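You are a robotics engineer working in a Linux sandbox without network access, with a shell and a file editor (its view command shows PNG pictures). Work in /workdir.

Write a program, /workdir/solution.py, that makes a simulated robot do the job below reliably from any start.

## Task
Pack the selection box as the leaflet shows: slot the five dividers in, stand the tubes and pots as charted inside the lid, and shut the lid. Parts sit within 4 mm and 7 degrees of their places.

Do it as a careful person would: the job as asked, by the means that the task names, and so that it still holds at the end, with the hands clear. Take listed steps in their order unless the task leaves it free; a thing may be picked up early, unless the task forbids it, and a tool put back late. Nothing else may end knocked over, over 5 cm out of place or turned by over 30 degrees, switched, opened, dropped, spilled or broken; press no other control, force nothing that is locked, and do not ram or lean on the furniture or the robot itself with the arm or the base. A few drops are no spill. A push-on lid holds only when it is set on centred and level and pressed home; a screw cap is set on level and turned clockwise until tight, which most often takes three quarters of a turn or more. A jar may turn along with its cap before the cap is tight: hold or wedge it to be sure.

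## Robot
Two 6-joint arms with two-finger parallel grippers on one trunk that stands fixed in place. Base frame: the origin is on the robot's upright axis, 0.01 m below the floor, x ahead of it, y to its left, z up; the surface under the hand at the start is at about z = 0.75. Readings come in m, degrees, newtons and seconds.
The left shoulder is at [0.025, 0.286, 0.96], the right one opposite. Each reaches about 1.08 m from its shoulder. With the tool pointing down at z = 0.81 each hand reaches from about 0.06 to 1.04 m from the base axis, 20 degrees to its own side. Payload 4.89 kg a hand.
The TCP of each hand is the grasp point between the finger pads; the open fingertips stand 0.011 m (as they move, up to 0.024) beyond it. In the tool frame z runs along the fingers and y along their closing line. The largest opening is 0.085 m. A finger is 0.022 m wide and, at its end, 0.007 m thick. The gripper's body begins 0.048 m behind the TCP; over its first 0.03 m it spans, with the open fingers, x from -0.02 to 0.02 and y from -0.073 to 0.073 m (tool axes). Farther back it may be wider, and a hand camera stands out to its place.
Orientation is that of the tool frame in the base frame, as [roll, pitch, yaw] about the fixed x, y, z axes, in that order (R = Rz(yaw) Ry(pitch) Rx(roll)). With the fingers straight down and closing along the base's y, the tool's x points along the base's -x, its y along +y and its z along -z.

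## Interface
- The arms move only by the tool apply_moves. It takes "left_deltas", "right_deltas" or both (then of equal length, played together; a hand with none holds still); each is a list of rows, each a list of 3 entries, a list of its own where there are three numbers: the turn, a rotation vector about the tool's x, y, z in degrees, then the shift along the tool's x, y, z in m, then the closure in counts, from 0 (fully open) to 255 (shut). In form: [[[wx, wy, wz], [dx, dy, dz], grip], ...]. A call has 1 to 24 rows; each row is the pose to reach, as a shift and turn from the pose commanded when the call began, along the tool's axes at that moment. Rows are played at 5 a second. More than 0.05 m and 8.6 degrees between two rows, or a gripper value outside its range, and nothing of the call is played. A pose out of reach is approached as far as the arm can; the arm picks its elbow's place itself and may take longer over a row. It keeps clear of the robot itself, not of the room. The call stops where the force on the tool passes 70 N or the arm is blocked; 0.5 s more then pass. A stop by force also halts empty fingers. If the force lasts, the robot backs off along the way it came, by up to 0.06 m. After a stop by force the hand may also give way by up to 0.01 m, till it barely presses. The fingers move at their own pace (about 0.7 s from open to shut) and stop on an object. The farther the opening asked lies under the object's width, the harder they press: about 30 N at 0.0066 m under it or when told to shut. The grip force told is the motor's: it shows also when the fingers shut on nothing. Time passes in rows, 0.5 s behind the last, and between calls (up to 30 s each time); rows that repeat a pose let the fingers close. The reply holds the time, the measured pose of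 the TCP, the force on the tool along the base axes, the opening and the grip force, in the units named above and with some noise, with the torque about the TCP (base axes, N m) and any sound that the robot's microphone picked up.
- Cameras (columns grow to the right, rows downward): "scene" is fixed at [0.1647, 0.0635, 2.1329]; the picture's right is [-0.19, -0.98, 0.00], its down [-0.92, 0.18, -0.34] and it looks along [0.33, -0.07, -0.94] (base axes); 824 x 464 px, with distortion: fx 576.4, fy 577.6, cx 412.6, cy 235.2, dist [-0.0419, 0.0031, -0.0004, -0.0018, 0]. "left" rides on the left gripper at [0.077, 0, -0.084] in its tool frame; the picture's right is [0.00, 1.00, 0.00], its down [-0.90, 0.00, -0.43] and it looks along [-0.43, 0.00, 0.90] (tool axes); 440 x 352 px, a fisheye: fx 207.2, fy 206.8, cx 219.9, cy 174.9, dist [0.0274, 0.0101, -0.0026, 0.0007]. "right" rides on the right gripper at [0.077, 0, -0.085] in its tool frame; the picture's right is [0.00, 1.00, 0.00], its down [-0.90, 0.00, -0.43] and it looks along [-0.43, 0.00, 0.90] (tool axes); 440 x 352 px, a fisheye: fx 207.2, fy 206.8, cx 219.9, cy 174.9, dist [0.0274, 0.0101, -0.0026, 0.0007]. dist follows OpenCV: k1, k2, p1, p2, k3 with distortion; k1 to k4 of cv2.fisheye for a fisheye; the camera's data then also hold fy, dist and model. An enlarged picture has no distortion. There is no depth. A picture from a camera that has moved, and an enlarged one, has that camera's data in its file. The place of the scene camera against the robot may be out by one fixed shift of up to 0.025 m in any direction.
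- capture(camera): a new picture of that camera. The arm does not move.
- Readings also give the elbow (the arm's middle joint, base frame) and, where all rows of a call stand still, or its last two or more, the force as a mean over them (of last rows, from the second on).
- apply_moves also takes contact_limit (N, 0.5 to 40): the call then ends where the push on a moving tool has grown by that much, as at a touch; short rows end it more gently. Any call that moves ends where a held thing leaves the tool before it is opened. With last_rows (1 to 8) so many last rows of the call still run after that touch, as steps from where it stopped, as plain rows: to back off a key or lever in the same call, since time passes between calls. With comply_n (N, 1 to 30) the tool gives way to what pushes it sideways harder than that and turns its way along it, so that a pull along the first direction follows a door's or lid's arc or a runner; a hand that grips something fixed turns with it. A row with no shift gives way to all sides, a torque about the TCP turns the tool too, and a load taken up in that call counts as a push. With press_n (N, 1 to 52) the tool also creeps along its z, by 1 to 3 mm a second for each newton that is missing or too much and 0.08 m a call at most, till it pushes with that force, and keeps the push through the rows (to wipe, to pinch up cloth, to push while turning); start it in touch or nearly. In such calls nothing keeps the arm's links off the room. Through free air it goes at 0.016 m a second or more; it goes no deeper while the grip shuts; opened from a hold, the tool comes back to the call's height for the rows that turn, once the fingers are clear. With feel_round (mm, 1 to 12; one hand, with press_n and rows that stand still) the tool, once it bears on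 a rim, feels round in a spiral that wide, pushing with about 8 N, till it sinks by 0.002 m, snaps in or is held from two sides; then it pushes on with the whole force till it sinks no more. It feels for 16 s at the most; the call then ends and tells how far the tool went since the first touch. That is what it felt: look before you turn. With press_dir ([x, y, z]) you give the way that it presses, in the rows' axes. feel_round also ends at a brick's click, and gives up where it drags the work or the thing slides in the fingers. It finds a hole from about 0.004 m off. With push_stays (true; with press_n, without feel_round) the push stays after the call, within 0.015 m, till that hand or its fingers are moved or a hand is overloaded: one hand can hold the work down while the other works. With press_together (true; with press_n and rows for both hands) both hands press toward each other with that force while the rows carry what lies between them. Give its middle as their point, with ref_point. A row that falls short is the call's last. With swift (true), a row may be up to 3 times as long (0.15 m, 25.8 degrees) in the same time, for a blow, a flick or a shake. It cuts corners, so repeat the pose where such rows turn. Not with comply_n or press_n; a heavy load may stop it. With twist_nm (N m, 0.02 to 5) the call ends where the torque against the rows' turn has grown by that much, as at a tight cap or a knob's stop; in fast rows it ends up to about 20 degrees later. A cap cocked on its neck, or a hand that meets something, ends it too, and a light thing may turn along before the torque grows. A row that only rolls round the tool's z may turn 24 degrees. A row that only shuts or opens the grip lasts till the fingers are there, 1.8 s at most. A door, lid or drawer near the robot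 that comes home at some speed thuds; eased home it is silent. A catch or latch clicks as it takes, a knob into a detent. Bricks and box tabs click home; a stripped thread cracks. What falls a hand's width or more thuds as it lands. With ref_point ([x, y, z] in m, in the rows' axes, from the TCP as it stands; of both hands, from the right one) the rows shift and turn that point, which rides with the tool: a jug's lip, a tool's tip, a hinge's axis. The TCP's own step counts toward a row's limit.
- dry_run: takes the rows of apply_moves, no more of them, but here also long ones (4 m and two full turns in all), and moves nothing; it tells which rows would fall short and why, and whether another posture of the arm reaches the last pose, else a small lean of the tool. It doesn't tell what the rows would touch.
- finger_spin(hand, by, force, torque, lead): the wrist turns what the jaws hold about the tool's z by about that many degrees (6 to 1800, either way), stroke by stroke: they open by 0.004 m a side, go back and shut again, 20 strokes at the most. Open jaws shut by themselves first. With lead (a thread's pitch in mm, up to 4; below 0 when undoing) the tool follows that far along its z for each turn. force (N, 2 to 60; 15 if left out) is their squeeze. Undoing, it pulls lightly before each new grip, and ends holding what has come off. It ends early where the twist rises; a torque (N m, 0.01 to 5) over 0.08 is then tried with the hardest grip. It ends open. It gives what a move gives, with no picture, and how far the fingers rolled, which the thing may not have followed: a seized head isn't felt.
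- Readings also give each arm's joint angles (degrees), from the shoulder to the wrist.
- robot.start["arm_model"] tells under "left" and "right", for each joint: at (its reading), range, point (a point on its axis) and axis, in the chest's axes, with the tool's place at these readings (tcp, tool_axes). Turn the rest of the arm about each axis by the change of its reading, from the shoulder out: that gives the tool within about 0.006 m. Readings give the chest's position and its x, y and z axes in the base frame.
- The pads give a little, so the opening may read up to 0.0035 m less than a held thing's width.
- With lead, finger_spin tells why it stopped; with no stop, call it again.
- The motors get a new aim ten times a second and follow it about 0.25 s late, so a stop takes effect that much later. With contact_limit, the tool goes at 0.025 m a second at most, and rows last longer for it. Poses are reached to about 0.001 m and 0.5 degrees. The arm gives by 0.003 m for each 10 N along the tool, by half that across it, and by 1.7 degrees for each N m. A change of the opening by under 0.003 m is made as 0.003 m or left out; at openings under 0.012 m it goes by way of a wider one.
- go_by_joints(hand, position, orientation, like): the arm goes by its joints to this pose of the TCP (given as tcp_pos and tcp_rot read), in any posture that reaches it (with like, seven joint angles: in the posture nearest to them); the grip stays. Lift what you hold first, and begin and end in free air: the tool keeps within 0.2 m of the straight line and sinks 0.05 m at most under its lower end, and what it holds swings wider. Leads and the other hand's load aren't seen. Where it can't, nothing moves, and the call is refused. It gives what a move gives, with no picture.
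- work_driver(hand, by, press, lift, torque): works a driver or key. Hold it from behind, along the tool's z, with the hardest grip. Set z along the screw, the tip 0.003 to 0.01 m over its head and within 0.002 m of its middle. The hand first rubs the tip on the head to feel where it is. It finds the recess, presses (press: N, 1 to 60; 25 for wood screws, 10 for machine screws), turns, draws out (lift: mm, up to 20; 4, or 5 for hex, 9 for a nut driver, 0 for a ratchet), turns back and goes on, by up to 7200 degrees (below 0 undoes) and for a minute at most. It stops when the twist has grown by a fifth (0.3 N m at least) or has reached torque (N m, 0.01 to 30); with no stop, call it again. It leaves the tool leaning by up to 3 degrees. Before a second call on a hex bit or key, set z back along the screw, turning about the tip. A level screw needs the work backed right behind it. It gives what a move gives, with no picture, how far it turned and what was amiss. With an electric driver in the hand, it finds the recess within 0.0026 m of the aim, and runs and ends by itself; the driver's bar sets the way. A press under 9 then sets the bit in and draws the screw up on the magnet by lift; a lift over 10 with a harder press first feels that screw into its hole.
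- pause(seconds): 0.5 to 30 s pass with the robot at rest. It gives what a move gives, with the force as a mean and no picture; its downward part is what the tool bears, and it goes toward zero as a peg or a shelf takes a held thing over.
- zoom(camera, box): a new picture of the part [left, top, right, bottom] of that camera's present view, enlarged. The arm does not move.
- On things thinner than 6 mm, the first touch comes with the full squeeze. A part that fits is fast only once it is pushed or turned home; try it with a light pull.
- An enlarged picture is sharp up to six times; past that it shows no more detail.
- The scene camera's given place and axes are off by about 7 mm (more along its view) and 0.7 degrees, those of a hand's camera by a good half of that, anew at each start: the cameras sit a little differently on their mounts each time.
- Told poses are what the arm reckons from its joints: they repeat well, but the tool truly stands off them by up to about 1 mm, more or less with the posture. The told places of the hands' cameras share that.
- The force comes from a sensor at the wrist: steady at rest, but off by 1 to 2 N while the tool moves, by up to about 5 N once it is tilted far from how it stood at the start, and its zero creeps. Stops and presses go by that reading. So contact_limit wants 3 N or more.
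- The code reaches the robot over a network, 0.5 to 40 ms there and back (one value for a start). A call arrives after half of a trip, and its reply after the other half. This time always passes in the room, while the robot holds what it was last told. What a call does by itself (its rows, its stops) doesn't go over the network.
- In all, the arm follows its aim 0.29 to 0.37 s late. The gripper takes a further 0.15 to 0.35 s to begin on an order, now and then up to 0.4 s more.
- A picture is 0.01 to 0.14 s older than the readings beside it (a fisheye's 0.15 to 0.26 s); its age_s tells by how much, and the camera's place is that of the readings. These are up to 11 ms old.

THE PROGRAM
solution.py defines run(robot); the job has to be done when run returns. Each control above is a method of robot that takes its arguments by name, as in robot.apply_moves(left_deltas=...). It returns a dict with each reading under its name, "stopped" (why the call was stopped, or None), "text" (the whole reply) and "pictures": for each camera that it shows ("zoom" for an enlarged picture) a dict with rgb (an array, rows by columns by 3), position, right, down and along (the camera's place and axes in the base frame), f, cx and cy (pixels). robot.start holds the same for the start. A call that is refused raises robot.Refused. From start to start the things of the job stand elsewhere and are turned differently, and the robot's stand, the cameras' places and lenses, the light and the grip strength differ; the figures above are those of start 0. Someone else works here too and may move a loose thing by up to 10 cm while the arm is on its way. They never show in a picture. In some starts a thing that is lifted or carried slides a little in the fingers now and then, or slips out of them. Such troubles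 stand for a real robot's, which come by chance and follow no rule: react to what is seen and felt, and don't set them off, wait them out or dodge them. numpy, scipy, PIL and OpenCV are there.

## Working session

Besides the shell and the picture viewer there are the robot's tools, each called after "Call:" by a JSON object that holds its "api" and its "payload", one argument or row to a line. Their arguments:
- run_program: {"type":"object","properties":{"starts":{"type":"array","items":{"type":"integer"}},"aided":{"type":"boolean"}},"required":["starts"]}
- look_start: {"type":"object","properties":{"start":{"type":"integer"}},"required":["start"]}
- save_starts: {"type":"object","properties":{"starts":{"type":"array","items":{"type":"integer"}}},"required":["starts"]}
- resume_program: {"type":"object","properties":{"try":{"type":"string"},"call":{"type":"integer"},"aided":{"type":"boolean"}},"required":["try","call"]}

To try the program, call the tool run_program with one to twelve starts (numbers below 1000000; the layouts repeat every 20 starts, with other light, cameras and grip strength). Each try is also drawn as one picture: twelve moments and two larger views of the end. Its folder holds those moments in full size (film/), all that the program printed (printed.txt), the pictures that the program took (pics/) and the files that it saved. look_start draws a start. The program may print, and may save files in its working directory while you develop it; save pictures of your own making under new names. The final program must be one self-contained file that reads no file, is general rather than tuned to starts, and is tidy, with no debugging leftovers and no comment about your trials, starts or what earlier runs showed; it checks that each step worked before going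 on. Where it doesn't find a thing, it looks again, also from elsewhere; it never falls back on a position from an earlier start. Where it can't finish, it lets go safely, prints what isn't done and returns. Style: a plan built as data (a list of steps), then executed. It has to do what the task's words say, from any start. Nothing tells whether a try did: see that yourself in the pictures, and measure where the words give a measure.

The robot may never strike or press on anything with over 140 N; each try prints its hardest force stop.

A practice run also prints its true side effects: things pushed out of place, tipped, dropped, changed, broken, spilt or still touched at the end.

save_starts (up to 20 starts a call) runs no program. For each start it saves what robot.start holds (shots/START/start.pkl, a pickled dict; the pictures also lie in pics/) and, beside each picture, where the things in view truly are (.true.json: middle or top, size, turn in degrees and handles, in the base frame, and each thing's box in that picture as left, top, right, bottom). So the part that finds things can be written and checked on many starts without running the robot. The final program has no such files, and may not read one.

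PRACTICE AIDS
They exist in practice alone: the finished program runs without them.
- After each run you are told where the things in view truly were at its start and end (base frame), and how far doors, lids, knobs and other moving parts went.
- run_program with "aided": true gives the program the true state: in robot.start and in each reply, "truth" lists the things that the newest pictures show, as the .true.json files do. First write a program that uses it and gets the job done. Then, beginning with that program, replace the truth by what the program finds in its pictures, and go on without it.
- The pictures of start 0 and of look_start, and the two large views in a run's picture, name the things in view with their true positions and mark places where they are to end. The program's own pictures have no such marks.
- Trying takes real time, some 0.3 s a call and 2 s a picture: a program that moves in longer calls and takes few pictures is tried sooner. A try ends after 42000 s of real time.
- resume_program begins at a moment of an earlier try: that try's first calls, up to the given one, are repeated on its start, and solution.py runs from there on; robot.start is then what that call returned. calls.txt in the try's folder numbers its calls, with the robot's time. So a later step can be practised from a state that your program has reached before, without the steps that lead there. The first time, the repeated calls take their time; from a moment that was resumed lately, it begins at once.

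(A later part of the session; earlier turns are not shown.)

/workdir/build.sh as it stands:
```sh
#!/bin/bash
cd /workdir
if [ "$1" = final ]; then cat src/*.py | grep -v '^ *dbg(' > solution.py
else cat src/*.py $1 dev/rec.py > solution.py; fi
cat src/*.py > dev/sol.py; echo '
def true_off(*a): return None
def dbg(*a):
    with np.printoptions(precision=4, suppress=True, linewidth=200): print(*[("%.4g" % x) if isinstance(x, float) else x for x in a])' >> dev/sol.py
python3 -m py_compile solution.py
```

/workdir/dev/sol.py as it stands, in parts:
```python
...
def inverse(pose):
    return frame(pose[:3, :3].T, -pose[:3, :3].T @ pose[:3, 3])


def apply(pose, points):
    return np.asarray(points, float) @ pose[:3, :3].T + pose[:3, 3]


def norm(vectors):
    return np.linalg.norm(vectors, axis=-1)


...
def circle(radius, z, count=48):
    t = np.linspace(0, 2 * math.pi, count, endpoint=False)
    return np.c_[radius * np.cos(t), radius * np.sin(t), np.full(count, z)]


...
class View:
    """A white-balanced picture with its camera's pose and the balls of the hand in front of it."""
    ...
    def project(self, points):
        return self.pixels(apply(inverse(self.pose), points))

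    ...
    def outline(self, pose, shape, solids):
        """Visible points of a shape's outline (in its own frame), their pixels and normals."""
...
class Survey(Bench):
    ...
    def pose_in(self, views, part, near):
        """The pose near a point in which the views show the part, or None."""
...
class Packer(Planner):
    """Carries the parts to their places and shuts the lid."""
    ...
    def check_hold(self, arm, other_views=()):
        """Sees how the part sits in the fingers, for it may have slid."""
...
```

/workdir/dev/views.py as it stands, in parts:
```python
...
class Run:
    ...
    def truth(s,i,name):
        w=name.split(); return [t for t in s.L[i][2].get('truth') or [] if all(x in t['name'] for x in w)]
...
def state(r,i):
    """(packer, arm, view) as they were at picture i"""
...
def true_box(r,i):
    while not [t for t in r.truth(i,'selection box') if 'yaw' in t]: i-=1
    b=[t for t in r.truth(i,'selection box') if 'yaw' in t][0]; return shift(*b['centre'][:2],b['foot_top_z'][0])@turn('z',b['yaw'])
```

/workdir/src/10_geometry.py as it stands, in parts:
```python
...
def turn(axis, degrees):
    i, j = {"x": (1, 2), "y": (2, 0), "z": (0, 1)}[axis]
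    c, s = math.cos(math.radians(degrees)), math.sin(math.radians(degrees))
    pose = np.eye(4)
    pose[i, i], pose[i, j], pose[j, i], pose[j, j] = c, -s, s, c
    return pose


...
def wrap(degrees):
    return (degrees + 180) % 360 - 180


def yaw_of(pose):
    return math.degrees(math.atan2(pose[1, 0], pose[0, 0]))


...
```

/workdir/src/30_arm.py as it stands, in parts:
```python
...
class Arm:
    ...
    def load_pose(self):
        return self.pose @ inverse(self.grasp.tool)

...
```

```bash
cd /workdir && sed -n 331,570p src/70_pack.py; cat dev/rec.py; cat dev/e5.py; cat dev/ed.py; ls dev runs | head -120
```

```text
        stand, pose = next(filter(None, ways), (None, None))
        if stand is None:
            raise Trouble(f"there is no room to set the {arm.load.name} down")
        dbg('ASIDE', arm.load.name, pose[:3, 3], slope(pose[:3, 2]), slope(-stand.low(pose)[:3, 2]))
        self.go(arm, stand.high(pose))
        pose = stand.low(pose) @ inverse(arm.grasp.tool)
        self.check_hold(arm)
        if self.lower(arm, pose @ arm.grasp.tool) > 0.012:
            arm.move(shift(z=0.05) @ arm.aim, stride=0.015)
            self.scan(self.look_at(surround([pose[:3, 3]], 0.06), (0.3, 0.38))[1])
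            raise Trouble("something stands on the spot that seemed bare")
        self.leave(arm, stand, pose)

    def put_in(self, arm, stand):
        """Lowers the load into its place in the box and lets go of it."""
        part = arm.load
        self.go(arm, stand.high(self.box @ part.place))
        place = stand.low(part.place) @ inverse(arm.grasp.tool)
        self.track_box(arm.picture(apply(self.box, BOX_SHAPE.corners)))
        self.come_near(arm, stand.high(self.box @ part.place))
        self.check_hold(arm)
        divider = isinstance(part, Divider)
        for offset in (0, 0.002, -0.002) if divider else (0,):
            low = self.box @ place @ shift(offset) @ arm.grasp.tool
            if self.lower(arm, low, (6, 10, 14) if divider else (6,)) < (0.02 if divider else 0.009):
                break
            arm.move(shift(z=0.05) @ low, stride=0.015)
        else:
            self.find_box()
            raise Trouble(f"the {part.name} does not go down into its place")
        self.leave(arm, stand, self.box @ part.place)
        self.verify([part], arm.picture(apply(self.box, BOX_SHAPE.corners)), 0.004 if divider else 0.0027)
        if divider and part.packed:
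            self.come_near(arm, stand.high(self.box @ part.place))
            if not self.press_home(arm, part):
                part.lose(part.pose)
        dbg('PLACED', part.name, true_off(part, self.box @ part.place), part.packed)

    def press_home(self, arm, divider):
        """Presses lightly on a divider's middle; returns whether its top is as low as it should be."""
        along = arm.aim[:3, 2]
        top = apply(self.box @ divider.place, (0, 0, divider.height + 0.011 * norm(along[:2])))
        low = frame(arm.aim[:3, :3], top) @ shift(z=-fingertip(0.0))
        start = shift(z=0.025) @ low
        if self.clearance(arm, [low, start], arm.body(0.0), [self.lid_solid(self.lid_angle)]).min() < 0.002:
            low = shift(z=low[2, 3] - arm.aim[2, 3]) @ arm.aim
            start = shift(z=0.025) @ low
        arm.opening = 0.0
        arm.move(start, stride=0.015)
        arm.feel(shift(z=-0.002) @ low, 8)
        height = arm.pose[2, 3] - low[2, 3]
        dbg('pressed', height * 1e3)
        arm.move(shift(z=0.035) @ low, stride=0.015)
        return height < 0.003

    def verify(self, parts, view, tolerance):
        """Decides from a view of the box which of the parts are in their places."""
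        for part in parts:
            part.pose, part.packed = self.box @ part.place, True
        self.track_box(view)
        for part in parts:
            if self.refit(view, part, 0.005):
                part.packed = distance(part.pose, self.box @ part.place) < tolerance
            else:
                part.lose(part.pose)

    def pack(self, part):
        """Brings the part to its place, by way of the other hand or the bench where it has to."""
        for _ in range(6):
            if part.packed:
                return
            arm = self.holding(part) or self.take(part)
            way = self.best_way_down(arm, [self.box @ part.place])
            if way:
                self.put_in(arm, way[0])
            elif not (isinstance(part, Divider) and self.hand_over(arm)):
                self.put_aside(arm)
        if not part.packed:
            raise Trouble(f"the {part.name} does not come to stand in its place")

    def slot_divider(self, half, place):
        """Puts a divider of that half length in the place: the one in hand, else one that stands."""
        if not any(one.packed and one.place is place for one in self.dividers):
            loose = [one for one in self.dividers if one.half == half and not one.packed]
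            for one in loose:
                if one.pose is None:
                    self.find([one], one.last_seen, 0.06)
            divider = min(loose, key=lambda one: (not self.holding(one), slope(one.pose[:3, 2]) > 10))
            divider.place = place
            self.pack(divider)

    def fill_cell(self, row, column):
        sweet = self.sweets[self.chart[row, column]]
        sweet.place = shift(column * PITCH, row * PITCH / 2, BOX_FLOOR)
        self.pack(sweet)

    def inspect(self):
        """Looks over the packed box and puts right any sweet that is out of its place."""
        for sweet in self.sweets.values():
            self.pack(sweet)
        _, view = self.look_at(self.box_points(), (0.26, 0.32), self.screens("box", *self.parts))
        self.verify(self.sweets.values(), view, 0.0027)
        dbg('INSPECT', [None if s.pose is None else round(distance(s.pose, self.box @ s.place) * 1e3, 1) for s in self.sweets.values()])
        for sweet in self.sweets.values():
            if not sweet.packed:
                cap = apply(self.box @ sweet.place, circle(sweet.radius, sweet.height))
                arm, _ = self.look_at(cap, (0.22, 0.28))
                self.verify([sweet], arm.picture(apply(self.box, BOX_SHAPE.corners)), 0.003)
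                self.pack(sweet)

    def lid_way(self, arm, x, hand):
        """Poses of the shut fingers, turned like the hand, that follow the lid's back as it shuts."""
        body, way = arm.body(0.0), []
        for opened in np.linspace(self.lid_angle + 12, 0, 13):
            tips = apply(self.lid(opened), lattice([x], [-0.076], LID_DEPTH + np.arange(0, 0.05, 0.001)))
            poses = np.array([frame(hand[:3, :3], tip) for tip in tips]) @ shift(z=-fingertip(0.0))
            free = self.clearance(arm, poses, body, [self.lid_solid(opened)]) > -0.0005
            if not free.any():
                return None
            way.append(poses[free.argmax()])
        way = [shift(z=0.05) @ way[0]] + way + [shift(z=0.06) @ way[-1]]
        room = self.clearance(arm, way, body, self.solids("lid", "box", *self.parts)).min()
        spans, headings, _ = arm.posture(way)
        return way if room > 0.012 and spans.max() < MAX_SPAN - 0.004 and np.ptp(headings) < 90 else None

    def shut_lid(self):
        """Pushes the lid over from behind and presses it till its catch holds it."""
        def awkwardness(choice):
            arm, x, heading, tilt = choice
            return (abs(tilt) / 10 + 20 * abs(x) + (heading % 180 != 90) + distance(arm.aim, self.box)
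                    + abs(wrap(yaw_of(self.box) + heading)) / 300)
        if any(part.pose is None or self.holding(part) or distance(part.pose, self.box @ part.place) > 0.008
               for part in self.parts):
            raise Trouble("not everything is in the box")
        choices = list(itertools.product(self.arms, (0, -0.05, 0.05), range(0, 360, 45), (0, 15, -15, 30, -30, 40)))
        for force in (8, 20, 40):
            self.look_for_box(self.box)
            ways = ((arm, self.lid_way(arm, x, self.box @ pointing(heading, tilt)))
                    for arm, x, heading, tilt in sorted(choices, key=awkwardness))
            arm, way = next((one for one in ways if one[1]), (None, None))
            if arm is None:
                raise Trouble("no hand can get behind the lid")
            rows = [row for a, b in zip(way, way[1:-1]) for row in arm.leg(a, b, 0.01)]
            arm.opening = 0.0
            self.go(arm, way[0])
            arm.settle()
            arm.play(rows + [shift(z=-0.0005 * force) @ rows[-1]], contact_limit=force)
            dbg('lid end', (arm.pose[:3, 3] - rows[-1][:3, 3]) * 1e3)
            arm.move(shift(z=0.06) @ arm.aim)
            if self.lid_is_shut():
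                self.lid_angle = 0.0
                return
        raise Trouble("the lid does not stay shut")

    def lid_is_shut(self):
        """Whether the lid's walls are seen to sit on the box at the front."""
        wall = lattice(np.linspace(-0.11, 0.11, 23), [-BOX_Y], [BOX_TOP + 0.004])
        ends = lattice((-BOX_X, BOX_X), np.linspace(-0.04, -0.01, 10), [BOX_TOP + 0.004])
        points, shut = apply(self.box, np.vstack([wall, ends])), [self.lid_solid(0.0)]
        _, view = self.look_at(points, (0.26, 0.32), shut, slant=45)
        seen = points[view.sees(points, shut)]
        dbg('lid shut?', len(seen), len(seen) and is_mint(view.colours(seen + 0.006 * UP)).mean())
        return len(seen) > 0 and is_mint(view.colours(seen + 0.006 * UP)).mean() > 0.6

    def unload(self):
        for arm in self.arms:
            if arm.load:
                self.put_aside(arm)

    def clear_hands(self):
        """Parks both arms; a load that found no better spot is first set down where it is."""
        for arm in self.arms:
            if arm.load:
                start = arm.aim
                arm.feel(shift(z=self.table - start[2, 3]) @ start, 4, 0.005)
                arm.let_go()
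                arm.move(start, stride=0.015)
        for arm in self.arms:
            self.park(arm)


# ---------------------------------------------------------------- the plan

@dataclass
class Step:
    name: str
    action: Callable
    arguments: tuple = ()
    attempts: int = 4
    vital: bool = True      # whether the later steps depend on it


def make_plan(packer):
    plan = [Step("find the leaflet", packer.find_leaflet),
            Step("find the box", packer.find_box),
            Step("calibrate the right camera", packer.calibrate, (packer.arms[1],)),
            Step("calibrate the left camera", packer.calibrate, (packer.arms[0],)),
            Step("find the dividers", packer.find_holder),
            Step("read the chart in the lid", packer.read_chart),
            Step("find the tubes and pots", packer.find_sweets),
            Step("slot in the long divider", packer.slot_divider, (LONG_HALF, shift(z=BOX_FLOOR)))]
    plan += [Step(f"slot in short divider {k + 1}", packer.slot_divider,
                  (SHORT_HALF, shift((k - 1.5) * PITCH, 0, BOX_FLOOR) @ turn("z", 90))) for k in range(4)]
    plan += [Step(f"fill cell {column + 3} of the {name} row", packer.fill_cell, (row, column))
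             for row, name in ((1, "back"), (-1, "front")) for column in range(-2, 3)]
    return plan + [Step("check the packing", packer.inspect, attempts=2, vital=False),
                   Step("shut the lid", packer.shut_lid, attempts=2)]


def attempt(step, refusal):
    """Carries a step out, again if it goes wrong; returns whether it worked."""
    for _ in range(step.attempts):
        try:
            step.action(*step.arguments)
            return True
        except (Trouble, refusal) as trouble:
            print(f"{step.name}: {trouble}")
            dbg('FAIL', step.name, trouble)
    return False


def run(robot):
    packer = Packer(robot)
    plan, undone = make_plan(packer), []
    for step in plan:
        if any(failed.vital for failed in undone) or not attempt(step, robot.Refused):
            undone.append(step)
    for step in (Step("set down what is held", packer.unload), Step("clear the hands", packer.clear_hands)):
        attempt(step, robot.Refused)
    print("Not done: " + "; ".join(step.name for step in undone) if undone else "The box is packed and shut.")


import pickle as _pickle, traceback as _tb, time as _time
class _Rec:
    def __init__(s, robot):
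        s._r = robot; s.start = robot.start; s.Refused = robot.Refused; s.log = [('start', {}, robot.start)]
    def __getattr__(s, name):
        f = getattr(s._r, name)
        def call(**kw):
            r = f(**kw)
            q = dict(r); q['pictures'] = {c: {k: v for k, v in p.items() if k != 'rgb'} for c, p in r.get('pictures', {}).items()}
            s.log.append((name, kw, q))
            extra = {k: v for k, v in r.items() if 'sound' in k or 'heard' in k}
            if r.get('stopped') or extra: dbg('   !', name, (r.get('stopped') or '')[:90], extra)
            return r
        return call
_LOG = []
_REC = [None]
def dbg(*a):
    with np.printoptions(precision=4, suppress=True, linewidth=200):
        _LOG.append('[%d] ' % (len(_REC[0].log) - 1) + ' '.join(('%.4g' % x) if isinstance(x, float) else str(x) for x in a))
_run = run
def run(robot):
    rec = _REC[0] = _Rec(robot); t = _time.process_time()
    try:
        _run(rec)
    except Exception:
        print(_tb.format_exc()[-900:]); dbg(_tb.format_exc())
    finally:
        dbg('cpu', _time.process_time() - t)
        _pickle.dump(rec.log, open('rec.pkl', 'wb')); _pickle.dump(_SNAP, open('snap.pkl', 'wb')); open('log.txt', 'w').write('\n'.join(_LOG) + '\n')
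def true_off(part, pose):
    w = part.name.split()
    T = [t for t in (_REC[0].log[-1][2].get('truth') or []) if w[0] in t['name'] and w[1] in t['name']]
    if not T: return None
    off = [(apply(inverse(pose), t['centre']) - (0, 0, part.height / 2)) * 1e3 for t in T]
    k = int(np.argmin([norm(o) for o in off]))
    return '%s tilt %s' % (np.round(off[k], 1), T[k].get('tilt'))
_pi = Survey.pose_in
def _pose_in(s, views, part, near):
    n = len(_REC[0].log) - 1
    _pickle.dump(dict(views=[{k: (np.clip(x, 0, 255).astype(np.uint8) if k == 'rgb' else x) for k, x in v.__dict__.items() if k != 'smooth'} for v in views], part=s.parts.index(part), near=near, box=s.box, holder=s.holder, leaflet=s.leaflet, table=s.table, poses=[p.pose for p in s.parts], truth=[r[2].get('truth') for r in _REC[0].log[-12:] if r[2].get('pictures')]), open('locate%d.pkl' % n, 'wb'))
    return _pi(s, views, part, near)
Survey.pose_in = _pose_in
import sys as _sys
_SNAP = {}; _pic = Arm.picture; _PK = []; _in = Packer.__init__
def _init(s, r): _in(s, r); _PK.append(s)
Packer.__init__ = _init
def _picture(s, *a, **k):
    v = _pic(s, *a, **k); p = _PK[0]
    _SNAP[len(_REC[0].log) - 1] = dict(arm=s.name, gains=s.gains, mount=s.mount, screen=v.screen, box=p.box, holder=p.holder, leaflet=p.leaflet, table=p.table, poses=[x.pose for x in p.parts], packed=[x.packed for x in p.parts], places=[x.place for x in p.parts], load=s.load and p.parts.index(s.load), grasp=s.load and dict(s.grasp.__dict__), pose=s.pose, caller=[_sys._getframe(j).f_code.co_name for j in (1, 2)])
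    return v
Arm.picture = _picture


# dev: drops parts on purpose to exercise the recovery
_take = Packer.take; _seen = set(); _rng = [None]
def _dropping_take(s, part):
    arm = _take(s, part)
    if _rng[0] is None: _rng[0] = np.random.default_rng(int(abs(s.table) * 1e7) % 100000)
    if part not in _seen:
        _seen.add(part)
        if _rng[0].random() < (0.3 if isinstance(part, Divider) else 0.2):
            how = _rng[0].random()
            if how < 0.4:
                way = s.best_way_down(arm, [s.box @ part.place])
                if way:
                    goal = way[0].high(s.box @ part.place); k = _rng[0].uniform(0.3, 1.0)
                    mid = arm.between(arm.aim, goal, [k])[0]
                    for h in (0.11, 0.15, 0.2, 0.25):
                        q = s.raised(arm, mid, h, False)
                        if s.clearance(arm, [q], arm.body(), s.solids())[0] > 0.015: break
                    s.travel(arm, q)
            else:
                arm.move(shift(*_rng[0].normal(size=2) * 0.004) @ arm.aim @ turn('y', _rng[0].normal() * 8))
            dbg('DROP', part.name, how, arm.pose[:3, 3])
            pose = arm.load_pose; arm.load = None; arm.grip(arm.width + 0.006); part.lose(pose); s.arms[0].settle()
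            raise Trouble('dropped on purpose: ' + part.name)
    return arm
Packer.take = _dropping_take
def sub(p,old,new,upto=None):
    p='/workdir/src/'+p+'.py'; s=open(p).read()
    assert s.count(old)==1,(s.count(old),old)
    if upto: i=s.index(old); old=s[i:s.index(upto,i+1)]
    open(p,'w').write(s.replace(old,new))
G,V,A,P,B,S,K='10_geometry 20_vision 30_arm 40_parts 50_bench 60_survey 70_pack'.split()
dev:
base0.py
calls.py
e1.py
e2.py
e3.py
e4.py
e5.py
ed.py
ev.py
rec.py
replay.py
sol.py
t1.py
t10.py
t2.py
t3.py
t4.py
t5.py
t6.py
t7.py
t8.py
t9.py
views.py
vis0.py
x0.pkl
x_005_start20.pkl
x_005_start40.pkl

runs:
003_start14
004_start0
005_start20
005_start40
006_start12
007_start0
008_start0
009_start0
009_start1
009_start3
010_start10
010_start2
010_start32
010_start4
010_start5
010_start6
010_start7
010_start8
010_start9
011_start102
011_start103
011_start105
011_start107
011_start111
011_start113
011_start114
011_start118
012_start105
012_start111
012_start113
012_start115
012_start116
012_start117
012_start118
012_start119
013_start100
013_start101
013_start104
013_start106
013_start108
013_start109
013_start111
013_start112
013_start113
013_start117
013_start118
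013_start119
```

```bash
cd /workdir && cat dev/t8.py; cat dev/ev.py; ls runs/*/locate*.pkl; cat dev/t10.py; cat dev/t6.py | head -60
```

```text
# collects all fit_outline calls of recorded runs -> /tmp/fits/RUN.pkl
from replay import *
import os
os.makedirs('/tmp/fits',exist_ok=True)
for d in sys.argv[1:]:
    L=pickle.load(open(d+'/rec.pkl','rb'))
    src=open(d+'/solution.py').read().split('\nimport pickle as _pickle')[0]
    src+='''
GOT={}; _pic=Arm.picture; _PK=[]
_in=Packer.__init__
def init(s,r): _in(s,r); _PK.append(s)
Packer.__init__=init
def picture(s,*a,**k):
    v=_pic(s,*a,**k); p=_PK[0]
    GOT[s.robot.i]=dict(arm=s.name,gains=s.gains,mount=s.mount,screen=v.screen,box=p.box,holder=p.holder,leaflet=p.leaflet,table=p.table,poses=[x.pose for x in p.parts],packed=[x.packed for x in p.parts],places=[x.place for x in p.parts],load=s.load and p.parts.index(s.load),grasp=s.load and dict(s.grasp.__dict__),pose=s.pose,caller=[sys._getframe(j).f_code.co_name for j in (1,2)])
    return v
import sys
Arm.picture=picture
'''
    f='/tmp/rs%d.py'%os.getpid(); open(f,'w').write(src)
    m,p=replay(d,len(L)-1,f)
    pickle.dump(m.GOT,open(d+'/snap.pkl','wb'))
import sys,pickle,re,numpy as np
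for d in sys.argv[1:]:
    L=pickle.load(open(d+'/rec.pkl','rb')); log=open(d+'/log.txt').read().split('\n'); ev=[]; last={}
    for i,(n,k,r) in enumerate(L):
        for t in r.get('truth') or []:
            if t['name'] in('selection box','divider holder') and 'centre' in t:
                c=np.array(t['centre'])
                if t['name'] in last and np.linalg.norm(c-last[t['name']])>.0025: ev.append((i,'%s shifted %s in %s'%(t['name'],((c-last[t['name']])*1e3).round(),n+(' limit' if 'contact_limit' in k else ''))))
                last[t['name']]=c
    for l in log:
        m=re.match(r'\[(\d+)\] (.*)',l)
        if not m: continue
        i,l=int(m[1]),m[2]; v=[np.fromstring(x,sep=' ') for x in re.findall(r'\[([-\d. e]+)\]',l)]
        hit=re.match('FAIL|MOVED|BOX|LOCATE|HANDOVER|ASIDE|DROP|cpu|Trace',l)
        if l.startswith('PLACED'): hit='False' in l or (v and abs(v[0]).max()>2.2)
        if l.startswith('seat'): hit=abs(v[0][2])>4
        if l.startswith('pressed'): hit=abs(float(l.split()[1]))>1.5
        if l.startswith('in_hand'): hit=abs(v[0]).max()>2.5 or abs(v[-1]).max()>2.2
        if l.startswith('gripped True'): hit=True
        if l.startswith('INSPECT'): hit='None' in l or max(eval(l[8:]))>2.2
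        if hit: ev.append((i,l[:150]))
    print('==',d)
    for i,l in sorted(ev,key=lambda e:e[0]): print(' ',i,l)
runs/012_start113/locate102.pkl
runs/012_start119/locate144.pkl
runs/012_start119/locate185.pkl
runs/013_start101/locate109.pkl
runs/013_start108/locate104.pkl
runs/013_start108/locate144.pkl
runs/013_start108/locate177.pkl
runs/013_start111/locate287.pkl
runs/013_start111/locate335.pkl
runs/013_start111/locate371.pkl
runs/013_start111/locate425.pkl
runs/013_start119/locate187.pkl
runs/013_start119/locate248.pkl
runs/013_start119/locate309.pkl
from views import *
import os
np.set_printoptions(precision=1,suppress=True,linewidth=200)
sol.dbg=lambda *a:None; Z=[]
for d in sorted(glob.glob('runs/01[2-9]*/snap.pkl')):
    r=Run(os.path.dirname(d)); state(r,r.idx[0]); o=[]; fits=[]
    if len(r.mount)<2 or d[5:17] in('012_start111','012_start113','012_start117'): continue
    for name in ('right','left'):
        I=[i for i,g in r.snap.items() if g['arm']==name and g['caller'][0]=='calibrate']; V=[]
        for i in I:
            p,a,v=state(r,i); p.whiten(a,v); V.append(v)
        f=p.fit_box(V,0.016,0.01,(0.004,)*3+(0.5,)*3); T=true_box(r,i)
        if len(sys.argv)>1:
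            p.set_box(f.pose); f=p.fit_box(V,0.004,0.01,(0.004,)*3+(0.5,)*3)
        E=inverse(T)@f.pose; fits.append(E); o+=[E[:3,3]*1e3,'%.2f'%yaw_of(E),'%.2f'%f.share,f.count]
    D=inverse(fits[0])@fits[1]; Z.append((*D[:3,3]*1e3,yaw_of(D)*10)); print(d[5:17],*o)
print(np.sqrt(np.mean(np.square(Z),0)))
import sys,pickle,time; sys.path[:0]=['dev','.']
from sol import *
import sol
from truth import truth
sol.dbg=lambda *a:None
class R: pass
def setup(s):
    r=R(); r.start=pickle.load(open(f'shots/{s}/start.pkl','rb')); p=Packer(r); T=truth(s)
    b=[t for t in T if t['name']=='selection box'][0]; p.table=b['foot_top_z'][0]; p.box=shift(*b['centre'][:2],p.table)@turn('z',b['yaw'])
    l=[t for t in T if t['name']=='long divider'][0]; p.holder=shift(*l['centre'][:2],p.table)@turn('z',l['yaw'])@shift(y=-LONG_SEAT)
    p.leaflet=p.search('leaflet', LEAFLET_PATTERN, range(-45, 46, 3), 0.45)
    for d,x in zip(p.dividers,p.seats()): d.pose=x
    for t in T:
        w=t['name'].split()
        if (w[-1],w[0]) in p.sweets and len(w)==3: p.sweets[w[-1],w[0]].pose=shift(*t['centre'][:2],p.table)
    steps = [(p.dividers[0], shift(z=BOX_FLOOR))] + [(p.dividers[1 + i], shift((i - 1.5) * PITCH, 0, BOX_FLOOR) @ turn('z', 90)) for i in range(4)]
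    steps += [(p.sweets['tube', c], shift((i - 2) * PITCH, PITCH / 2, BOX_FLOOR)) for i, c in enumerate('green purple red orange yellow'.split())]
    steps += [(p.sweets['pot', c], shift((i - 2) * PITCH, -PITCH / 2, BOX_FLOOR)) for i, c in enumerate(IS_COLOUR)]
    p.landmarks=np.array([x.pose[:2,3] for x in p.parts if x.pose is not None]+list(p.box_points()[:,:2]))
    for part,place in steps: part.place=place
    return p,steps
if __name__=='__main__':
  for s in (map(int,sys.argv[1:]) if sys.argv[1:] else range(20)):
    p,steps=setup(s); t=time.time(); o=[]
    for part,place in steps:
        if part.pose is None: o.append('?'); continue
        try:
            a,g,st=p.plan_pick(part); a.load,a.grasp,aim,a.aim=part,g,a.aim,st.high(part.pose)
            w=p.best_way_down(a,[p.box@place]); a.load=None; a.aim=aim
            o.append('%s%d:%.0f%s%s'%(a.name[0],round(slope(-st.low(part.pose)[:3,2])),st.cost,'+%.0f'%w[0].cost if w else 'RELAY','NUDGE' if norm(st.aside) else ''))
        except Trouble: o.append('--')
        part.pose=p.box@place
    print(s,' '.join(o),'%.0fs'%(time.time()-t))
```

```bash
cd /workdir && cat dev/views.py; cat > dev/t11.py <<'EOF'
# re-runs pose_in on saved locate pickles
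import sys,pickle,os,glob; sys.path[:0]=['dev','.']
from sol import *
import sol
class R: pass
def load(f):
    D=pickle.load(open(f,'rb')); r=R(); r.start=pickle.load(open('shots/0/start.pkl','rb')); p=Packer(r)
    p.box,p.holder,p.leaflet,p.table=D['box'],D['holder'],D['leaflet'],D['table']
    for x,q in zip(p.parts,D['poses']): x.pose=q
    V=[]
    for d in D['views']:
        v=View.__new__(View); v.__dict__.update(d); v.rgb=v.rgb.astype(np.float32); v.smooth=cv2.GaussianBlur(v.rgb,(0,0),.7); V.append(v)
    part=p.parts[D['part']]; w=part.name.split()
    T=[t for ts in D['truth'] if ts for t in ts if w[0] in t['name'] and w[1] in t['name']]
    def true_off(part,pose):
        if not T: return None
        off=[(apply(inverse(pose),t['centre'])-(0,0,part.height/2))*1e3 for t in T]; k=int(np.argmin([norm(o) for o in off])); LAST[0]=pose
        return '%s tilt %s'%(np.round(off[k],1),T[k].get('tilt'))
    sol.true_off=true_off
    return p,V,part,D
LAST=[None]
def draw(V,part,pose,size=330):
    o=[]
    for v in V:
        im=np.clip(v.rgb,0,255).astype(np.uint8).copy()
        uv=v.project(apply(pose,part.shapes[0].corners)); c=(uv.min(0)+uv.max(0))/2; h=max(np.ptp(uv,axis=0).max()*.8,40)
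        k=size/(2*h); M=np.array([[k,0,size/2-k*c[0]],[0,k,size/2-k*c[1]]]); im=cv2.warpAffine(im,M,(size,size),flags=cv2.INTER_CUBIC)
        for s in part.shapes:
            _,uv,_=v.outline(pose,s,[])
            for q in uv: cv2.circle(im,(q@M[:,:2].T+M[:,2]).round().astype(int).tolist(),0,(0,255,255),-1)
        o.append(im)
    return np.hstack(o)
if __name__=='__main__':
    rows=[]
    for f in sys.argv[1:]:
        p,V,part,D=load(f); print(f,end=' '); pose=p.pose_in(V,part,D['near']); print('   ->',pose is not None)
        rows.append(draw(V,part,LAST[0],250))
    if len(rows)%2: rows.append(rows[0]*0)
    cv2.imwrite('/tmp/m.png',np.vstack([np.hstack(rows[i:i+2]) for i in range(0,len(rows),2)])[...,::-1])
EOF
./build.sh; time python3 dev/t11.py runs/013_start111/locate*.pkl runs/013_start119/locate*.pkl
```

```text
import sys,pickle,glob,re; sys.path[:0]=['dev','.']
from sol import *
import sol
class Run:
    def __init__(s,d):
        s.d=d; s.L=pickle.load(open(d+'/rec.pkl','rb')); s.log=open(d+'/log.txt').read().split('\n')
        fs=sorted([f for f in glob.glob(d+'/pics/*.png') if '/000_' not in f],key=lambda f:int(f.split('/')[-1].split('_')[0]))
        s.idx=[i for i,(n,k,r) in enumerate(s.L) if i and r.get('pictures')]
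        s.file=dict(zip(s.idx,fs)); s.mount={}
        for l in s.log:
            m=re.match(r'\[(\d+)\] mount \[(.*?)\] \[(.*?)\]',l)
            if m: s.mount[s.L[int(m[1])][1]['camera']]=nudge(np.r_[np.fromstring(m[2],sep=' ')/1e3,np.fromstring(m[3],sep=' ')])
        class R: start=s.L[0][2]
        s.robot=R(); s.arms={n:Arm(R(),n) for n in('left','right')}
        for n,m in s.mount.items(): s.arms[n].mount=m
    def arm(s,i):
        a=s.arms[s.L[i][1]['camera']]; j=i
        while 'left_tcp_pos' not in s.L[j][2]: j-=1
        a.reading=s.L[j][2]; a.aim=a.pose; return a
    def view(s,i):
        a=s.arm(i); p=dict(list(s.L[i][2]['pictures'].values())[0]); p['rgb']=cv2.imread(s.file[i])[...,::-1]
        return View(p,a.gains,a.mount,moved_balls(a.pose,a.body(min(a.width,.085))[:-1]))
    def truth(s,i,name):
        w=name.split(); return [t for t in s.L[i][2].get('truth') or [] if all(x in t['name'] for x in w)]
    def lines(s,pat):
        return [(int(l[1:l.index(']')]),l) for l in s.log if l.startswith('[') and re.search(pat,l)]
def draw(v,items=(),text=''):
    im=np.ascontiguousarray(np.clip(v.rgb,0,255).astype(np.uint8)[...,::-1])
    for pose,parts,col in items:
        for part in parts:
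            for u in v.outline(pose,part,[])[1]: cv2.circle(im,tuple(int(round(x)) for x in u),0,col,-1)
    cv2.putText(im,text,(3,14),0,.5,(0,255,255),1); return im
def sheet(ims,cols=3,scale=1,out='/tmp/m.png'):
    h=max(i.shape[0] for i in ims);w=max(i.shape[1] for i in ims)
    ims=[cv2.copyMakeBorder(i,0,h-i.shape[0],0,w-i.shape[1],0) for i in ims]
    while len(ims)%cols: ims.append(ims[0]*0)
    m=np.vstack([np.hstack(ims[i:i+cols]) for i in range(0,len(ims),cols)])
    cv2.imwrite(out,cv2.resize(m,None,fx=scale,fy=scale,interpolation=cv2.INTER_AREA))
def state(r,i):
    """(packer, arm, view) as they were at picture i"""
    if not hasattr(r,'snap'): r.snap=pickle.load(open(r.d+'/snap.pkl','rb')); r.packer=Packer(r.robot)
    g=r.snap[i]; p=r.packer; p.box,p.holder,p.leaflet,p.table=g['box'],g['holder'],g['leaflet'],g['table']
    sq=lambda P:None if P is None else frame(Rotation.from_matrix(P[:3,:3]).as_matrix(),P[:3,3]); p.box=sq(p.box); g["poses"]=[sq(x) for x in g["poses"]]
    for x,a,b,c in zip(p.parts,g['poses'],g['packed'],g['places']): x.pose,x.packed,x.place=a,b,c
    for a in p.arms: a.load=None; a.reading=r.L[i-1][2]; a.aim=a.pose
    a=p.arms[g['arm']=='right']; a.gains,a.mount=g['gains'],g['mount']
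    if g['grasp']: a.load=p.parts[g['load']]; a.grasp=Grasp(**g['grasp'])
    pic=dict(list(r.L[i][2]['pictures'].values())[0]); pic['rgb']=cv2.imread(r.file[i])[...,::-1]
    return p,a,View(pic,a.gains,a.mount,g['screen'])
def true_box(r,i):
    while not [t for t in r.truth(i,'selection box') if 'yaw' in t]: i-=1
    b=[t for t in r.truth(i,'selection box') if 'yaw' in t][0]; return shift(*b['centre'][:2],b['foot_top_z'][0])@turn('z',b['yaw'])
runs/013_start111/locate287.pkl LOCATE yellow tube 403.2 0.6224 122 [110.0, 12.0] 178.2 TRUE [ 0.2  0.9 -0.2] tilt 180
   -> True
runs/013_start111/locate335.pkl LOCATE yellow tube 352.9 0.6051 118 [120.0, 15.0] 177.4 TRUE [-0.5  0.3  0.1] tilt 180
   -> True
runs/013_start111/locate371.pkl LOCATE yellow tube 120.8 0.3906 75 [87.0, 37.0] 151.1 TRUE [ 435.5 -211.3   54.1] tilt 180
   -> False
runs/013_start111/locate425.pkl LOCATE yellow tube 126.4 0.4392 83 [89.0, 69.0] 146.7 TRUE [ 190.5 -408.5  201.9] tilt 180
   -> True
runs/013_start119/locate187.pkl LOCATE green tube 462.4 0.4732 159 [155.0, 72.0] 89.94 TRUE [-1.2 -0.2 -0.4] tilt 89
   -> True
runs/013_start119/locate248.pkl LOCATE green tube 449.5 0.5162 175 [174.0, 15.0] 90.01 TRUE [-1.  -0.7 -0.4] tilt 89
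   -> True
runs/013_start119/locate309.pkl LOCATE green tube 434.2 0.4808 163 [164.0, 79.0] 89.29 TRUE [-1.3 -0.3 -0.5] tilt 89
   -> True
real	0m31.979s
user	0m32.126s
sys	0m0.783s
```

View /tmp/m.png

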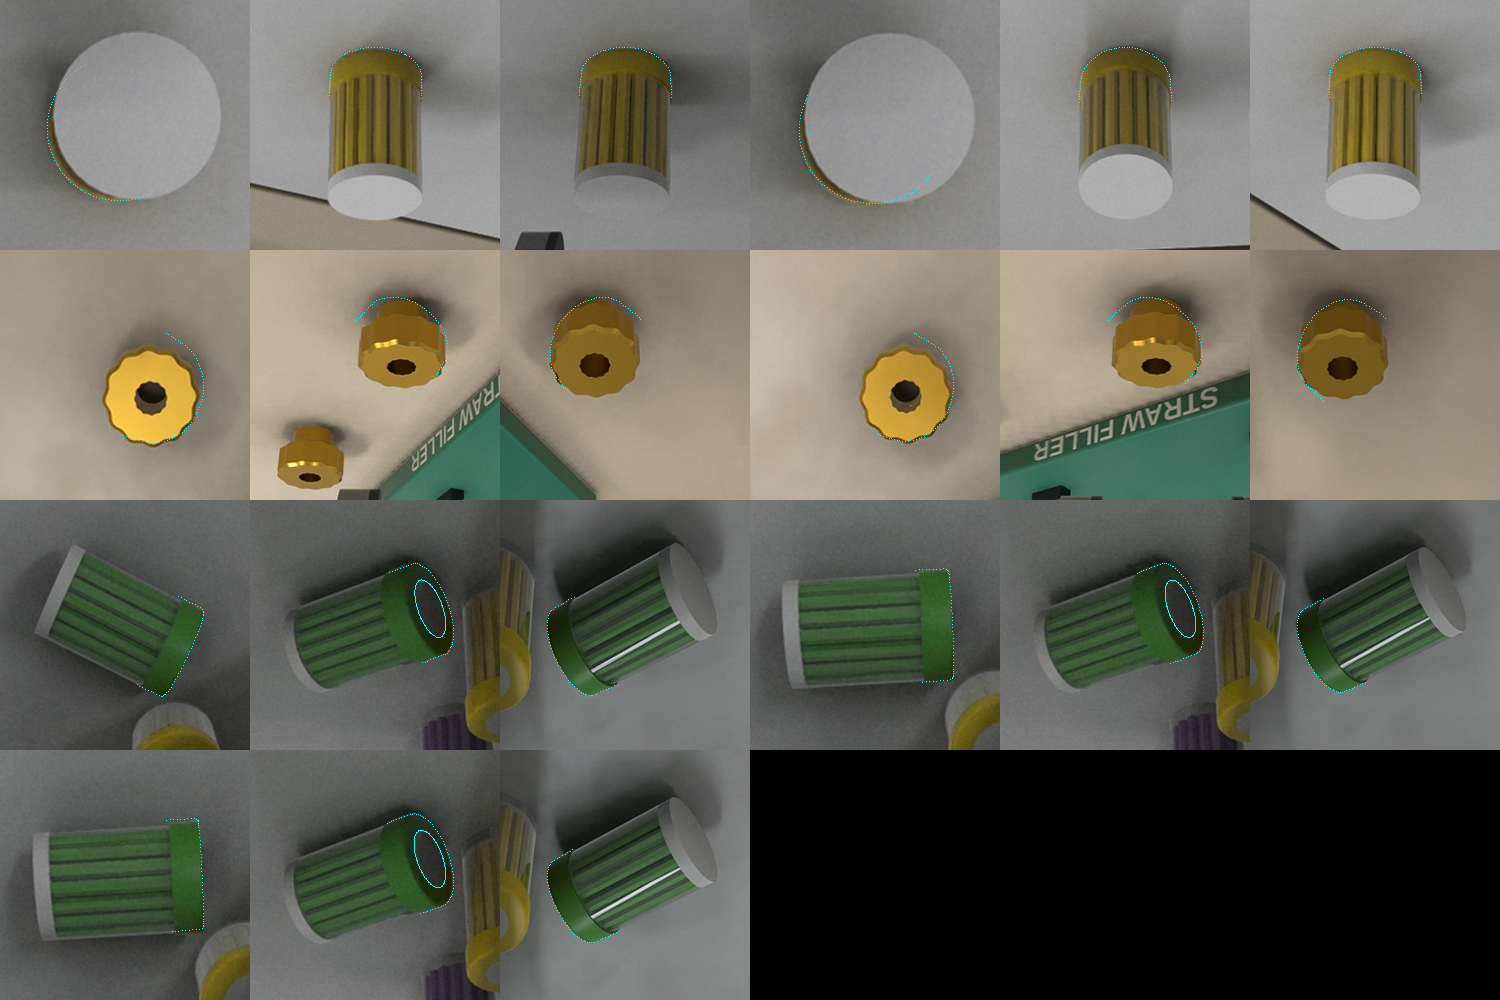

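```bash
cd /workdir && python3 dev/t11.py runs/012*/locate*.pkl runs/013_start10*/locate*.pkl; grep -h LOCATE runs/01[01]*/log.txt | head -20; time python3 dev/t10.py
```

```text
runs/012_start113/locate102.pkl LOCATE long divider 2025 0.7996 359 [92.4, 2.8] 7.296 TRUE [-1.   0.7 -0.1] tilt 7
   -> True
runs/012_start119/locate144.pkl LOCATE short divider 357.1 0.6792 326 [1.0, 0.5] 0.7118 TRUE [-0.7  0.3  0.7] tilt 0
   -> True
runs/012_start119/locate185.pkl LOCATE short divider 505 0.7431 269 [79.2, 4.2] 0.3368 TRUE [-0.7 -0.5  0.2] tilt 0
   -> True
runs/013_start101/locate109.pkl LOCATE green pot 648 0.6274 133 [138.0, 135.0] 0.7447 TRUE [ 0.4  0.4 -0.8] tilt 0
   -> True
runs/013_start108/locate104.pkl LOCATE long divider 1812 0.6029 252 [24.4, 3.8] 4.086 TRUE [ 1.5  0.  -2.2] tilt 5
   -> True
runs/013_start108/locate144.pkl LOCATE long divider 2190 0.6471 264 [2.4, 42.4] 4.636 TRUE [-1.6 -1.5 -2.1] tilt 5
   -> True
runs/013_start108/locate177.pkl LOCATE long divider 1864 0.8114 327 [50.4, 2.4] 5.415 TRUE [-0.8 -1.4 -1.3] tilt 5
   -> True
[106] LOCATE long divider -244.8 0.01946 8 [14.6, 17.2] 87.45 TRUE [  54.2   34.  -199.4] tilt 0
[116] LOCATE long divider -258.9 0 0 [23.9, 10.5] 89.9 TRUE [-64.7  24.  197.1] tilt 0
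[132] LOCATE long divider -138.9 0.4763 201 [2.3, 13.9] 19.02 TRUE [-1.9  4.7  1.5] tilt 0
[143] LOCATE long divider -246.7 0 0 [33.7, 21.3] 89.96 TRUE [-17.1 -23.9 -11.3] tilt 0
[158] LOCATE long divider -254.9 0.02335 6 [40.0, 24.2] 90.82 TRUE [181.8  24.8  -5.6] tilt 0
[172] LOCATE long divider 2257 0.1276 50 [6.9, 9.0] 54.47 TRUE [ -87.2  278.1 -360.1] tilt 0
[185] LOCATE long divider 387.9 0.08676 38 [3.1, 5.4] 176.6 TRUE [293.1 154.   21.6] tilt 0
[199] LOCATE long divider -249.2 0.04569 9 [29.3, 28.6] 89.49 TRUE [173.6  34.1   4.1] tilt 0
[213] LOCATE long divider -240.1 0.05316 21 [35.3, 12.4] 90.93 TRUE [  21.2   20.5 -216.8] tilt 0
[225] LOCATE long divider 71.93 0.0177 6 [4.2, 1.2] 16.7 TRUE [-322.   -47.1 -168.6] tilt 0
[238] LOCATE long divider -257.7 0.01937 8 [12.5, 31.9] 89.12 TRUE [-111.5  -16.3  291.9] tilt 0
[251] LOCATE long divider 80.27 0.1896 91 [24.4, 23.5] 85.82 TRUE [-109.8   19.9  274.6] tilt 0
[266] LOCATE long divider -250.2 0.04494 12 [33.6, 35.5] 90.03 TRUE [173.8 -38.6  81.1] tilt 0
[279] LOCATE long divider -250.8 0.03398 14 [47.9, 41.7] 90.77 TRUE [-230.5  -29.7 -142.3] tilt 0
[288] LOCATE long divider -257.1 0.02034 6 [26.7, 41.6] 90.14 TRUE [187.1 -28.3  89.5] tilt 0
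[301] LOCATE long divider 2986 0.5792 278 [4.6, 6.0] 90.51 TRUE [ 158.2   -4.8 -597.4] tilt 0
[321] LOCATE long divider 3561 0.3196 147 [9.2, 7.2] 94.78 TRUE [ 207.3   23.3 -512.5] tilt 0
[330] LOCATE long divider 3719 0.3333 160 [8.1, 5.6] 103.9 TRUE [-202.6  -99.8 -504. ] tilt 0
[345] LOCATE long divider 3805 0.2667 128 [8.1, 8.2] 85.1 TRUE [-197.2   26.5  514.5] tilt 0
[354] LOCATE long divider 4115 0.3375 162 [6.7, 10.4] 100.4 TRUE [ 202.9   70.8 -509.2] tilt 0
012_start105 [ 0.8  0.3 -0.7] -0.15 0.99 599 [0.6 0.4 0. ] -0.07 1.00 602
012_start115 [-0.6  0.7 -1.2] -0.26 0.97 660 [-0.3  0.2 -0.7] -0.06 0.99 624
012_start116 [ 1.6  0.7 -0.8] -0.25 0.96 402 [ 0.4  0.1 -0.2] -0.32 0.98 622
013_start100 [-0.4 -0.5  0.5] 0.51 0.99 771 [ 0.4 -0.4  0.7] 0.40 0.99 599
013_start101 [-0.4  0.6  0.1] -0.30 1.00 696 [-0.4  0.5  0.4] -0.06 1.00 690
013_start104 [1.  1.2 0.6] -0.54 1.00 737 [0.5 0.6 0.6] -0.36 0.99 789
013_start108 [-0.5  0.1  0. ] -0.00 0.98 511 [0.1 0.8 2.3] -0.70 0.94 735
013_start109 [0.1 0.4 0.1] -0.29 1.00 475 [ 1.3 -0.2  0.2] -0.38 0.99 588
013_start111 [0.4 0.7 0.5] 0.22 0.98 456 [0.3 0.5 0.4] 0.20 0.97 582
013_start112 [-0.   0.7 -0.1] 0.09 1.00 691 [-0.2  1.   0.3] 0.04 0.97 750
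013_start113 [ 0.4 -0.9  0.1] -0.56 0.98 703 [ 0.6 -0.3 -0.2] -0.14 0.97 551
013_start117 [ 0.5 -0.2  0.4] 0.21 0.99 720 [-0.4 -1.3  0.9] 0.34 0.98 753
013_start118 [-0.6  1.3  0.7] 0.05 0.99 697 [-0.4  1.6 -0.1] -0.01 0.99 653
013_start119 [0.2 0.3 0.6] 0.15 0.98 755 [0.5 0.1 0.9] 0.42 1.00 595
[0.6 0.5 0.7 2.5]
real	0m7.520s
user	0m7.575s
sys	0m0.180s
```

```bash
cd /workdir && for d in runs/013_start1{00,04,08,13,17,19}; do echo $d; grep -h -E "in_hand .* divider|PLAN .* divider" $d/log.txt | cut -c1-150 | awk '/PLAN/{a=$5;next}{print a,$0}' | head -8; done
```

```text
runs/013_start100
left [77] in_hand long divider [-0.2106 -0.1345 -0.0394] 0.3254 0.8391 73 was [ 0.4 -0.7 -0.4] tilt 0 TRUE [ 0.6 -0.7 -0.4] tilt 0
left [98] in_hand short divider [ 1.518  -0.011  -0.0355] 0.2958 0.8936 84 was [ 1.9 -0.1 -1.1] tilt 0 TRUE [ 0.3 -0.1 -1.1] tilt 0
left [119] in_hand short divider [ 0.9895  0.1554 -0.016 ] 0.2642 0.9375 90 was [ 0.8  0.5 -0.3] tilt 0 TRUE [-0.2  0.3 -0.3] tilt 0
left [140] in_hand short divider [ 1.2183 -0.0062 -0.0301] 0.3085 0.8737 83 was [1.1 0.1 0. ] tilt 0 TRUE [-0.1  0.1  0.1] tilt 0
left [161] in_hand short divider [ 0.9771  0.1841 -0.0241] 0.2927 0.8854 85 was [ 1.6  0.1 -0.1] tilt 0 TRUE [ 0.6 -0.1 -0.1] tilt 0
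runs/013_start104
left [85] in_hand long divider [-0.2595 -0.0349  0.003 ] 0.03185 0.6699 69 was [-0.6  0.2  0.2] tilt 0 TRUE [-0.4  0.2  0.2] tilt 0
left [107] in_hand short divider [ 1.227   0.2798 -0.1392] 0.1272 0.9485 92 was [ 1.  -0.1  0.2] tilt 0 TRUE [-0.2 -0.4  0.4] tilt 0
left [128] in_hand short divider [ 1.2275  0.1471 -0.1105] 0.2927 0.9381 91 was [ 1.1 -0.1  0.5] tilt 0 TRUE [-0.1 -0.3  0.6] tilt 0
left [149] in_hand short divider [0.7374 0.4037 0.0027] 0.05798 0.9792 94 was [0.2 0.2 0.4] tilt 0 TRUE [-0.6 -0.2  0.4] tilt 0
left [170] in_hand short divider [0.3623 0.602  0.0015] 0.08019 0.9896 95 was [-0.1  0.1 -0.1] tilt 0 TRUE [-0.5 -0.5 -0.1] tilt 0
runs/013_start108
left [82] in_hand long divider [ 1.2856 -1.3441 -0.0287] 0.8987 0.729 78 was [ 0.   0.3 -1.4] tilt 0 TRUE [-1.3  1.7 -1.4] tilt 0
left [121] in_hand long divider [-1.4641 -1.2577 -0.067 ] 0.9307 0.6727 74 was [-1.5 -0.6 -2.2] tilt 1 TRUE [-0.   0.7 -2.2] tilt 1
left [155] in_hand long divider [-0.2976 -1.3802 -0.0303] 0.9526 0.6916 74 was [-1.4 -0.5 -1.4] tilt 1 TRUE [-1.2  0.8 -1.4] tilt 1
left [194] in_hand long divider [ 2.0111 -1.3083 -0.0599] 0.9522 0.7075 75 was [ 1.2 -0.5 -1. ] tilt 0 TRUE [-0.9  0.8 -0.9] tilt 0
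left [217] in_hand short divider [ 3.151  -0.507  -0.4073] 0.8212 0.9375 90 was [ 0.7 -0.4 -1.6] tilt 0 TRUE [-2.5  0.  -1.2] tilt 0
left [238] in_hand short divider [ 3.5736  0.0644 -0.4634] 0.9435 0.9362 88 was [ 1.9 -0.5 -1.1] tilt 0 TRUE [-1.7 -0.6 -0.6] tilt 0
left [259] in_hand short divider [ 3.545  -0.1855 -0.4616] 0.865 0.9677 90 was [ 1.7 -0.2 -1.6] tilt 0 TRUE [-1.8 -0.  -1.2] tilt 0
left [280] in_hand short divider [ 2.2914 -0.3964 -0.319 ] 0.8692 0.9271 89 was [ 0.7 -0.3 -1.5] tilt 0 TRUE [-1.6  0.1 -1.2] tilt 0
runs/013_start113
right [79] in_hand long divider [-0.7746 -0.7543  0.2895] 0.5638 0.8761 99 was [-0.7 -0.   0.4] tilt 0 TRUE [0.1 0.7 0.1] tilt 0
left [105] in_hand short divider [ 4.7446 -0.1754  1.7864] 2.201 0.1449 31 was [ 1.3 -0.3  0.6] tilt 24 TRUE [-3.  -0.1 -1. ] tilt 24
left [117] in_hand short divider [ 1.2882  0.5112 -0.2037] 0.4431 0.9278 90 was [0.5 0.5 0.9] tilt 1 TRUE [-0.8 -0.   1.1] tilt 1
right [140] in_hand short divider [-0.1806  0.356  -0.0069] 0.3489 0.7624 77 was [-0.9 -0.1  0.7] tilt 0 TRUE [-0.7 -0.5  0.7] tilt 0
right [162] in_hand short divider [-0.4737  0.0599 -0.1697] 0.4135 0.9519 99 was [-0.8  0.   0.5] tilt 0 TRUE [-0.3 -0.   0.7] tilt 0
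right [184] in_hand short divider [ 0.8032  0.4673 -0.1438] 0.3994 0.8889 88 was [ 0.7 -0.   1.2] tilt 0 TRUE [-0.1 -0.5  1.3] tilt 0
runs/013_start117
left [78] in_hand long divider [-0.7904 -0.0188 -0.0171] 0.2111 0.75 72 was [0.  0.3 0.3] tilt 0 TRUE [0.8 0.4 0.3] tilt 0
left [99] in_hand short divider [ 1.3706 -0.1258 -0.1262] 0.2495 0.9515 98 was [ 2.5 -0.3 -0.1] tilt 0 TRUE [ 1.1 -0.2  0. ] tilt 0
left [120] in_hand short divider [ 1.5555 -0.1192 -0.145 ] 0.2547 0.9612 99 was [ 2.2 -0.5  0.3] tilt 1 TRUE [ 0.7 -0.4  0.4] tilt 1
left [141] in_hand short divider [ 1.6024  0.1476 -0.0297] 0.2727 0.9468 89 was [ 2.9 -0.2 -0.5] tilt 0 TRUE [ 1.3 -0.3 -0.4] tilt 0
left [162] in_hand short divider [ 1.3229 -0.1633 -0.0317] 0.2865 0.7465 53 was [ 2.3 -0.3 -0.4] tilt 0 TRUE [ 1.  -0.1 -0.4] tilt 0
runs/013_start119
right [72] in_hand long divider [-0.8286 -0.0718 -0.0302] 0.291 0.5333 64 was [-1.4 -0.  -0.6] tilt 0 TRUE [-0.6  0.  -0.5] tilt 0
right [93] in_hand short divider [ 1.2791  0.2405 -0.129 ] 0.1824 0.9135 95 was [ 0.7  0.6 -0.5] tilt 0 TRUE [-0.6  0.3 -0.4] tilt 0
right [114] in_hand short divider [ 0.9758  0.3709 -0.1332] 0.2185 0.9327 97 was [ 0.5  0.2 -0.7] tilt 0 TRUE [-0.5 -0.2 -0.6] tilt 0
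right [135] in_hand short divider [ 1.6557  0.1011 -0.1801] 0.2504 0.8942 93 was [ 1.4 -0.1 -3.1] tilt 4 TRUE [-0.3 -0.2 -2.9] tilt 4
right [156] in_hand short divider [ 1.0765  0.0682 -0.1564] 0.2413 0.9223 95 was [ 0.9 -0.2 -0.6] tilt 0 TRUE [-0.1 -0.3 -0.5] tilt 0
```

```bash
cd /workdir && cat > dev/t7.py <<'EOF'
from views import *
import os
np.set_printoptions(precision=2,suppress=True,linewidth=200)
sol.dbg=lambda *a:None; Z={}
got=[None]
_ch=Packer.correct_hold
def ch(s,arm,pose): got[0]=pose; _ch(s,arm,pose)
Packer.correct_hold=ch
for d in sorted(glob.glob('runs/013*/snap.pkl')):
    r=Run(os.path.dirname(d)); state(r,r.idx[0]); z={}
    for i,g in r.snap.items():
        if g['caller']!=['check_hold','put_in']: continue
        p,a,v=state(r,i); part=a.load; a.picture=lambda *x,**k:v; got[0]=None; p.check_hold(a); del a.picture
        if got[0] is None: continue
        T=r.truth(i,part.name); 
        if not T: continue
        t=min(T,key=lambda t:norm(t['centre']-a.load_pose[:3,3]))
        B=true_box(r,i); be=((B@part.place)[:3,3]-(p.box@part.place)[:3,3]); o=[]
        R=(turn('z',yaw_of(a.pose)))[:3,:3]
        for P in (a.load_pose,got[0]):
            e=(t['centre']-(P@part.middle)[:3,3]-be)@R*1e3
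            dy=wrap(2*(t.get('yaw',0)-yaw_of(P)-yaw_of(B)+yaw_of(p.box)))/2 if isinstance(part,Divider) else 0
            o+=[e[0],e[1],dy]
        k=part.name if isinstance(part,Divider) else part.kind; Z.setdefault(k,[]).append(o); z.setdefault(k,[]).append(o)
    print(d[5:17],*[np.sqrt(np.mean(np.square(x),0))[[1,4]] for x in z.values()],np.array(z['long divider'][0])[[2,5]])
for k,x in Z.items(): print(k,np.sqrt(np.mean(np.square(x),0)),np.abs(x).max(0),np.mean(x,0))
EOF
python3 dev/t7.py
```

```text
013_start100 [0.65 0.57] [0.45 0.53] [0.43 0.31] [0.26 0.43] [ 0.01 -0.21]
013_start101 [0.53 0.01] [0.27 0.29] [0.46 0.29] [0.89 0.88] [ 0.02 -0.28]
013_start104 [1.06 1.09] [0.15 0.39] [0.52 0.24] [0.89 1.06] [-0.75 -0.74]Traceback (most recent call last):
  File "/workdir/dev/t7.py", line 25, in <module>
    print(d[5:17],*[np.sqrt(np.mean(np.square(x),0))[[1,4]] for x in z.values()],np.array(z['long divider'][0])[[2,5]])
                                                                                          ~^^^^^^^^^^^^^^^^
KeyError: 'long divider'
```

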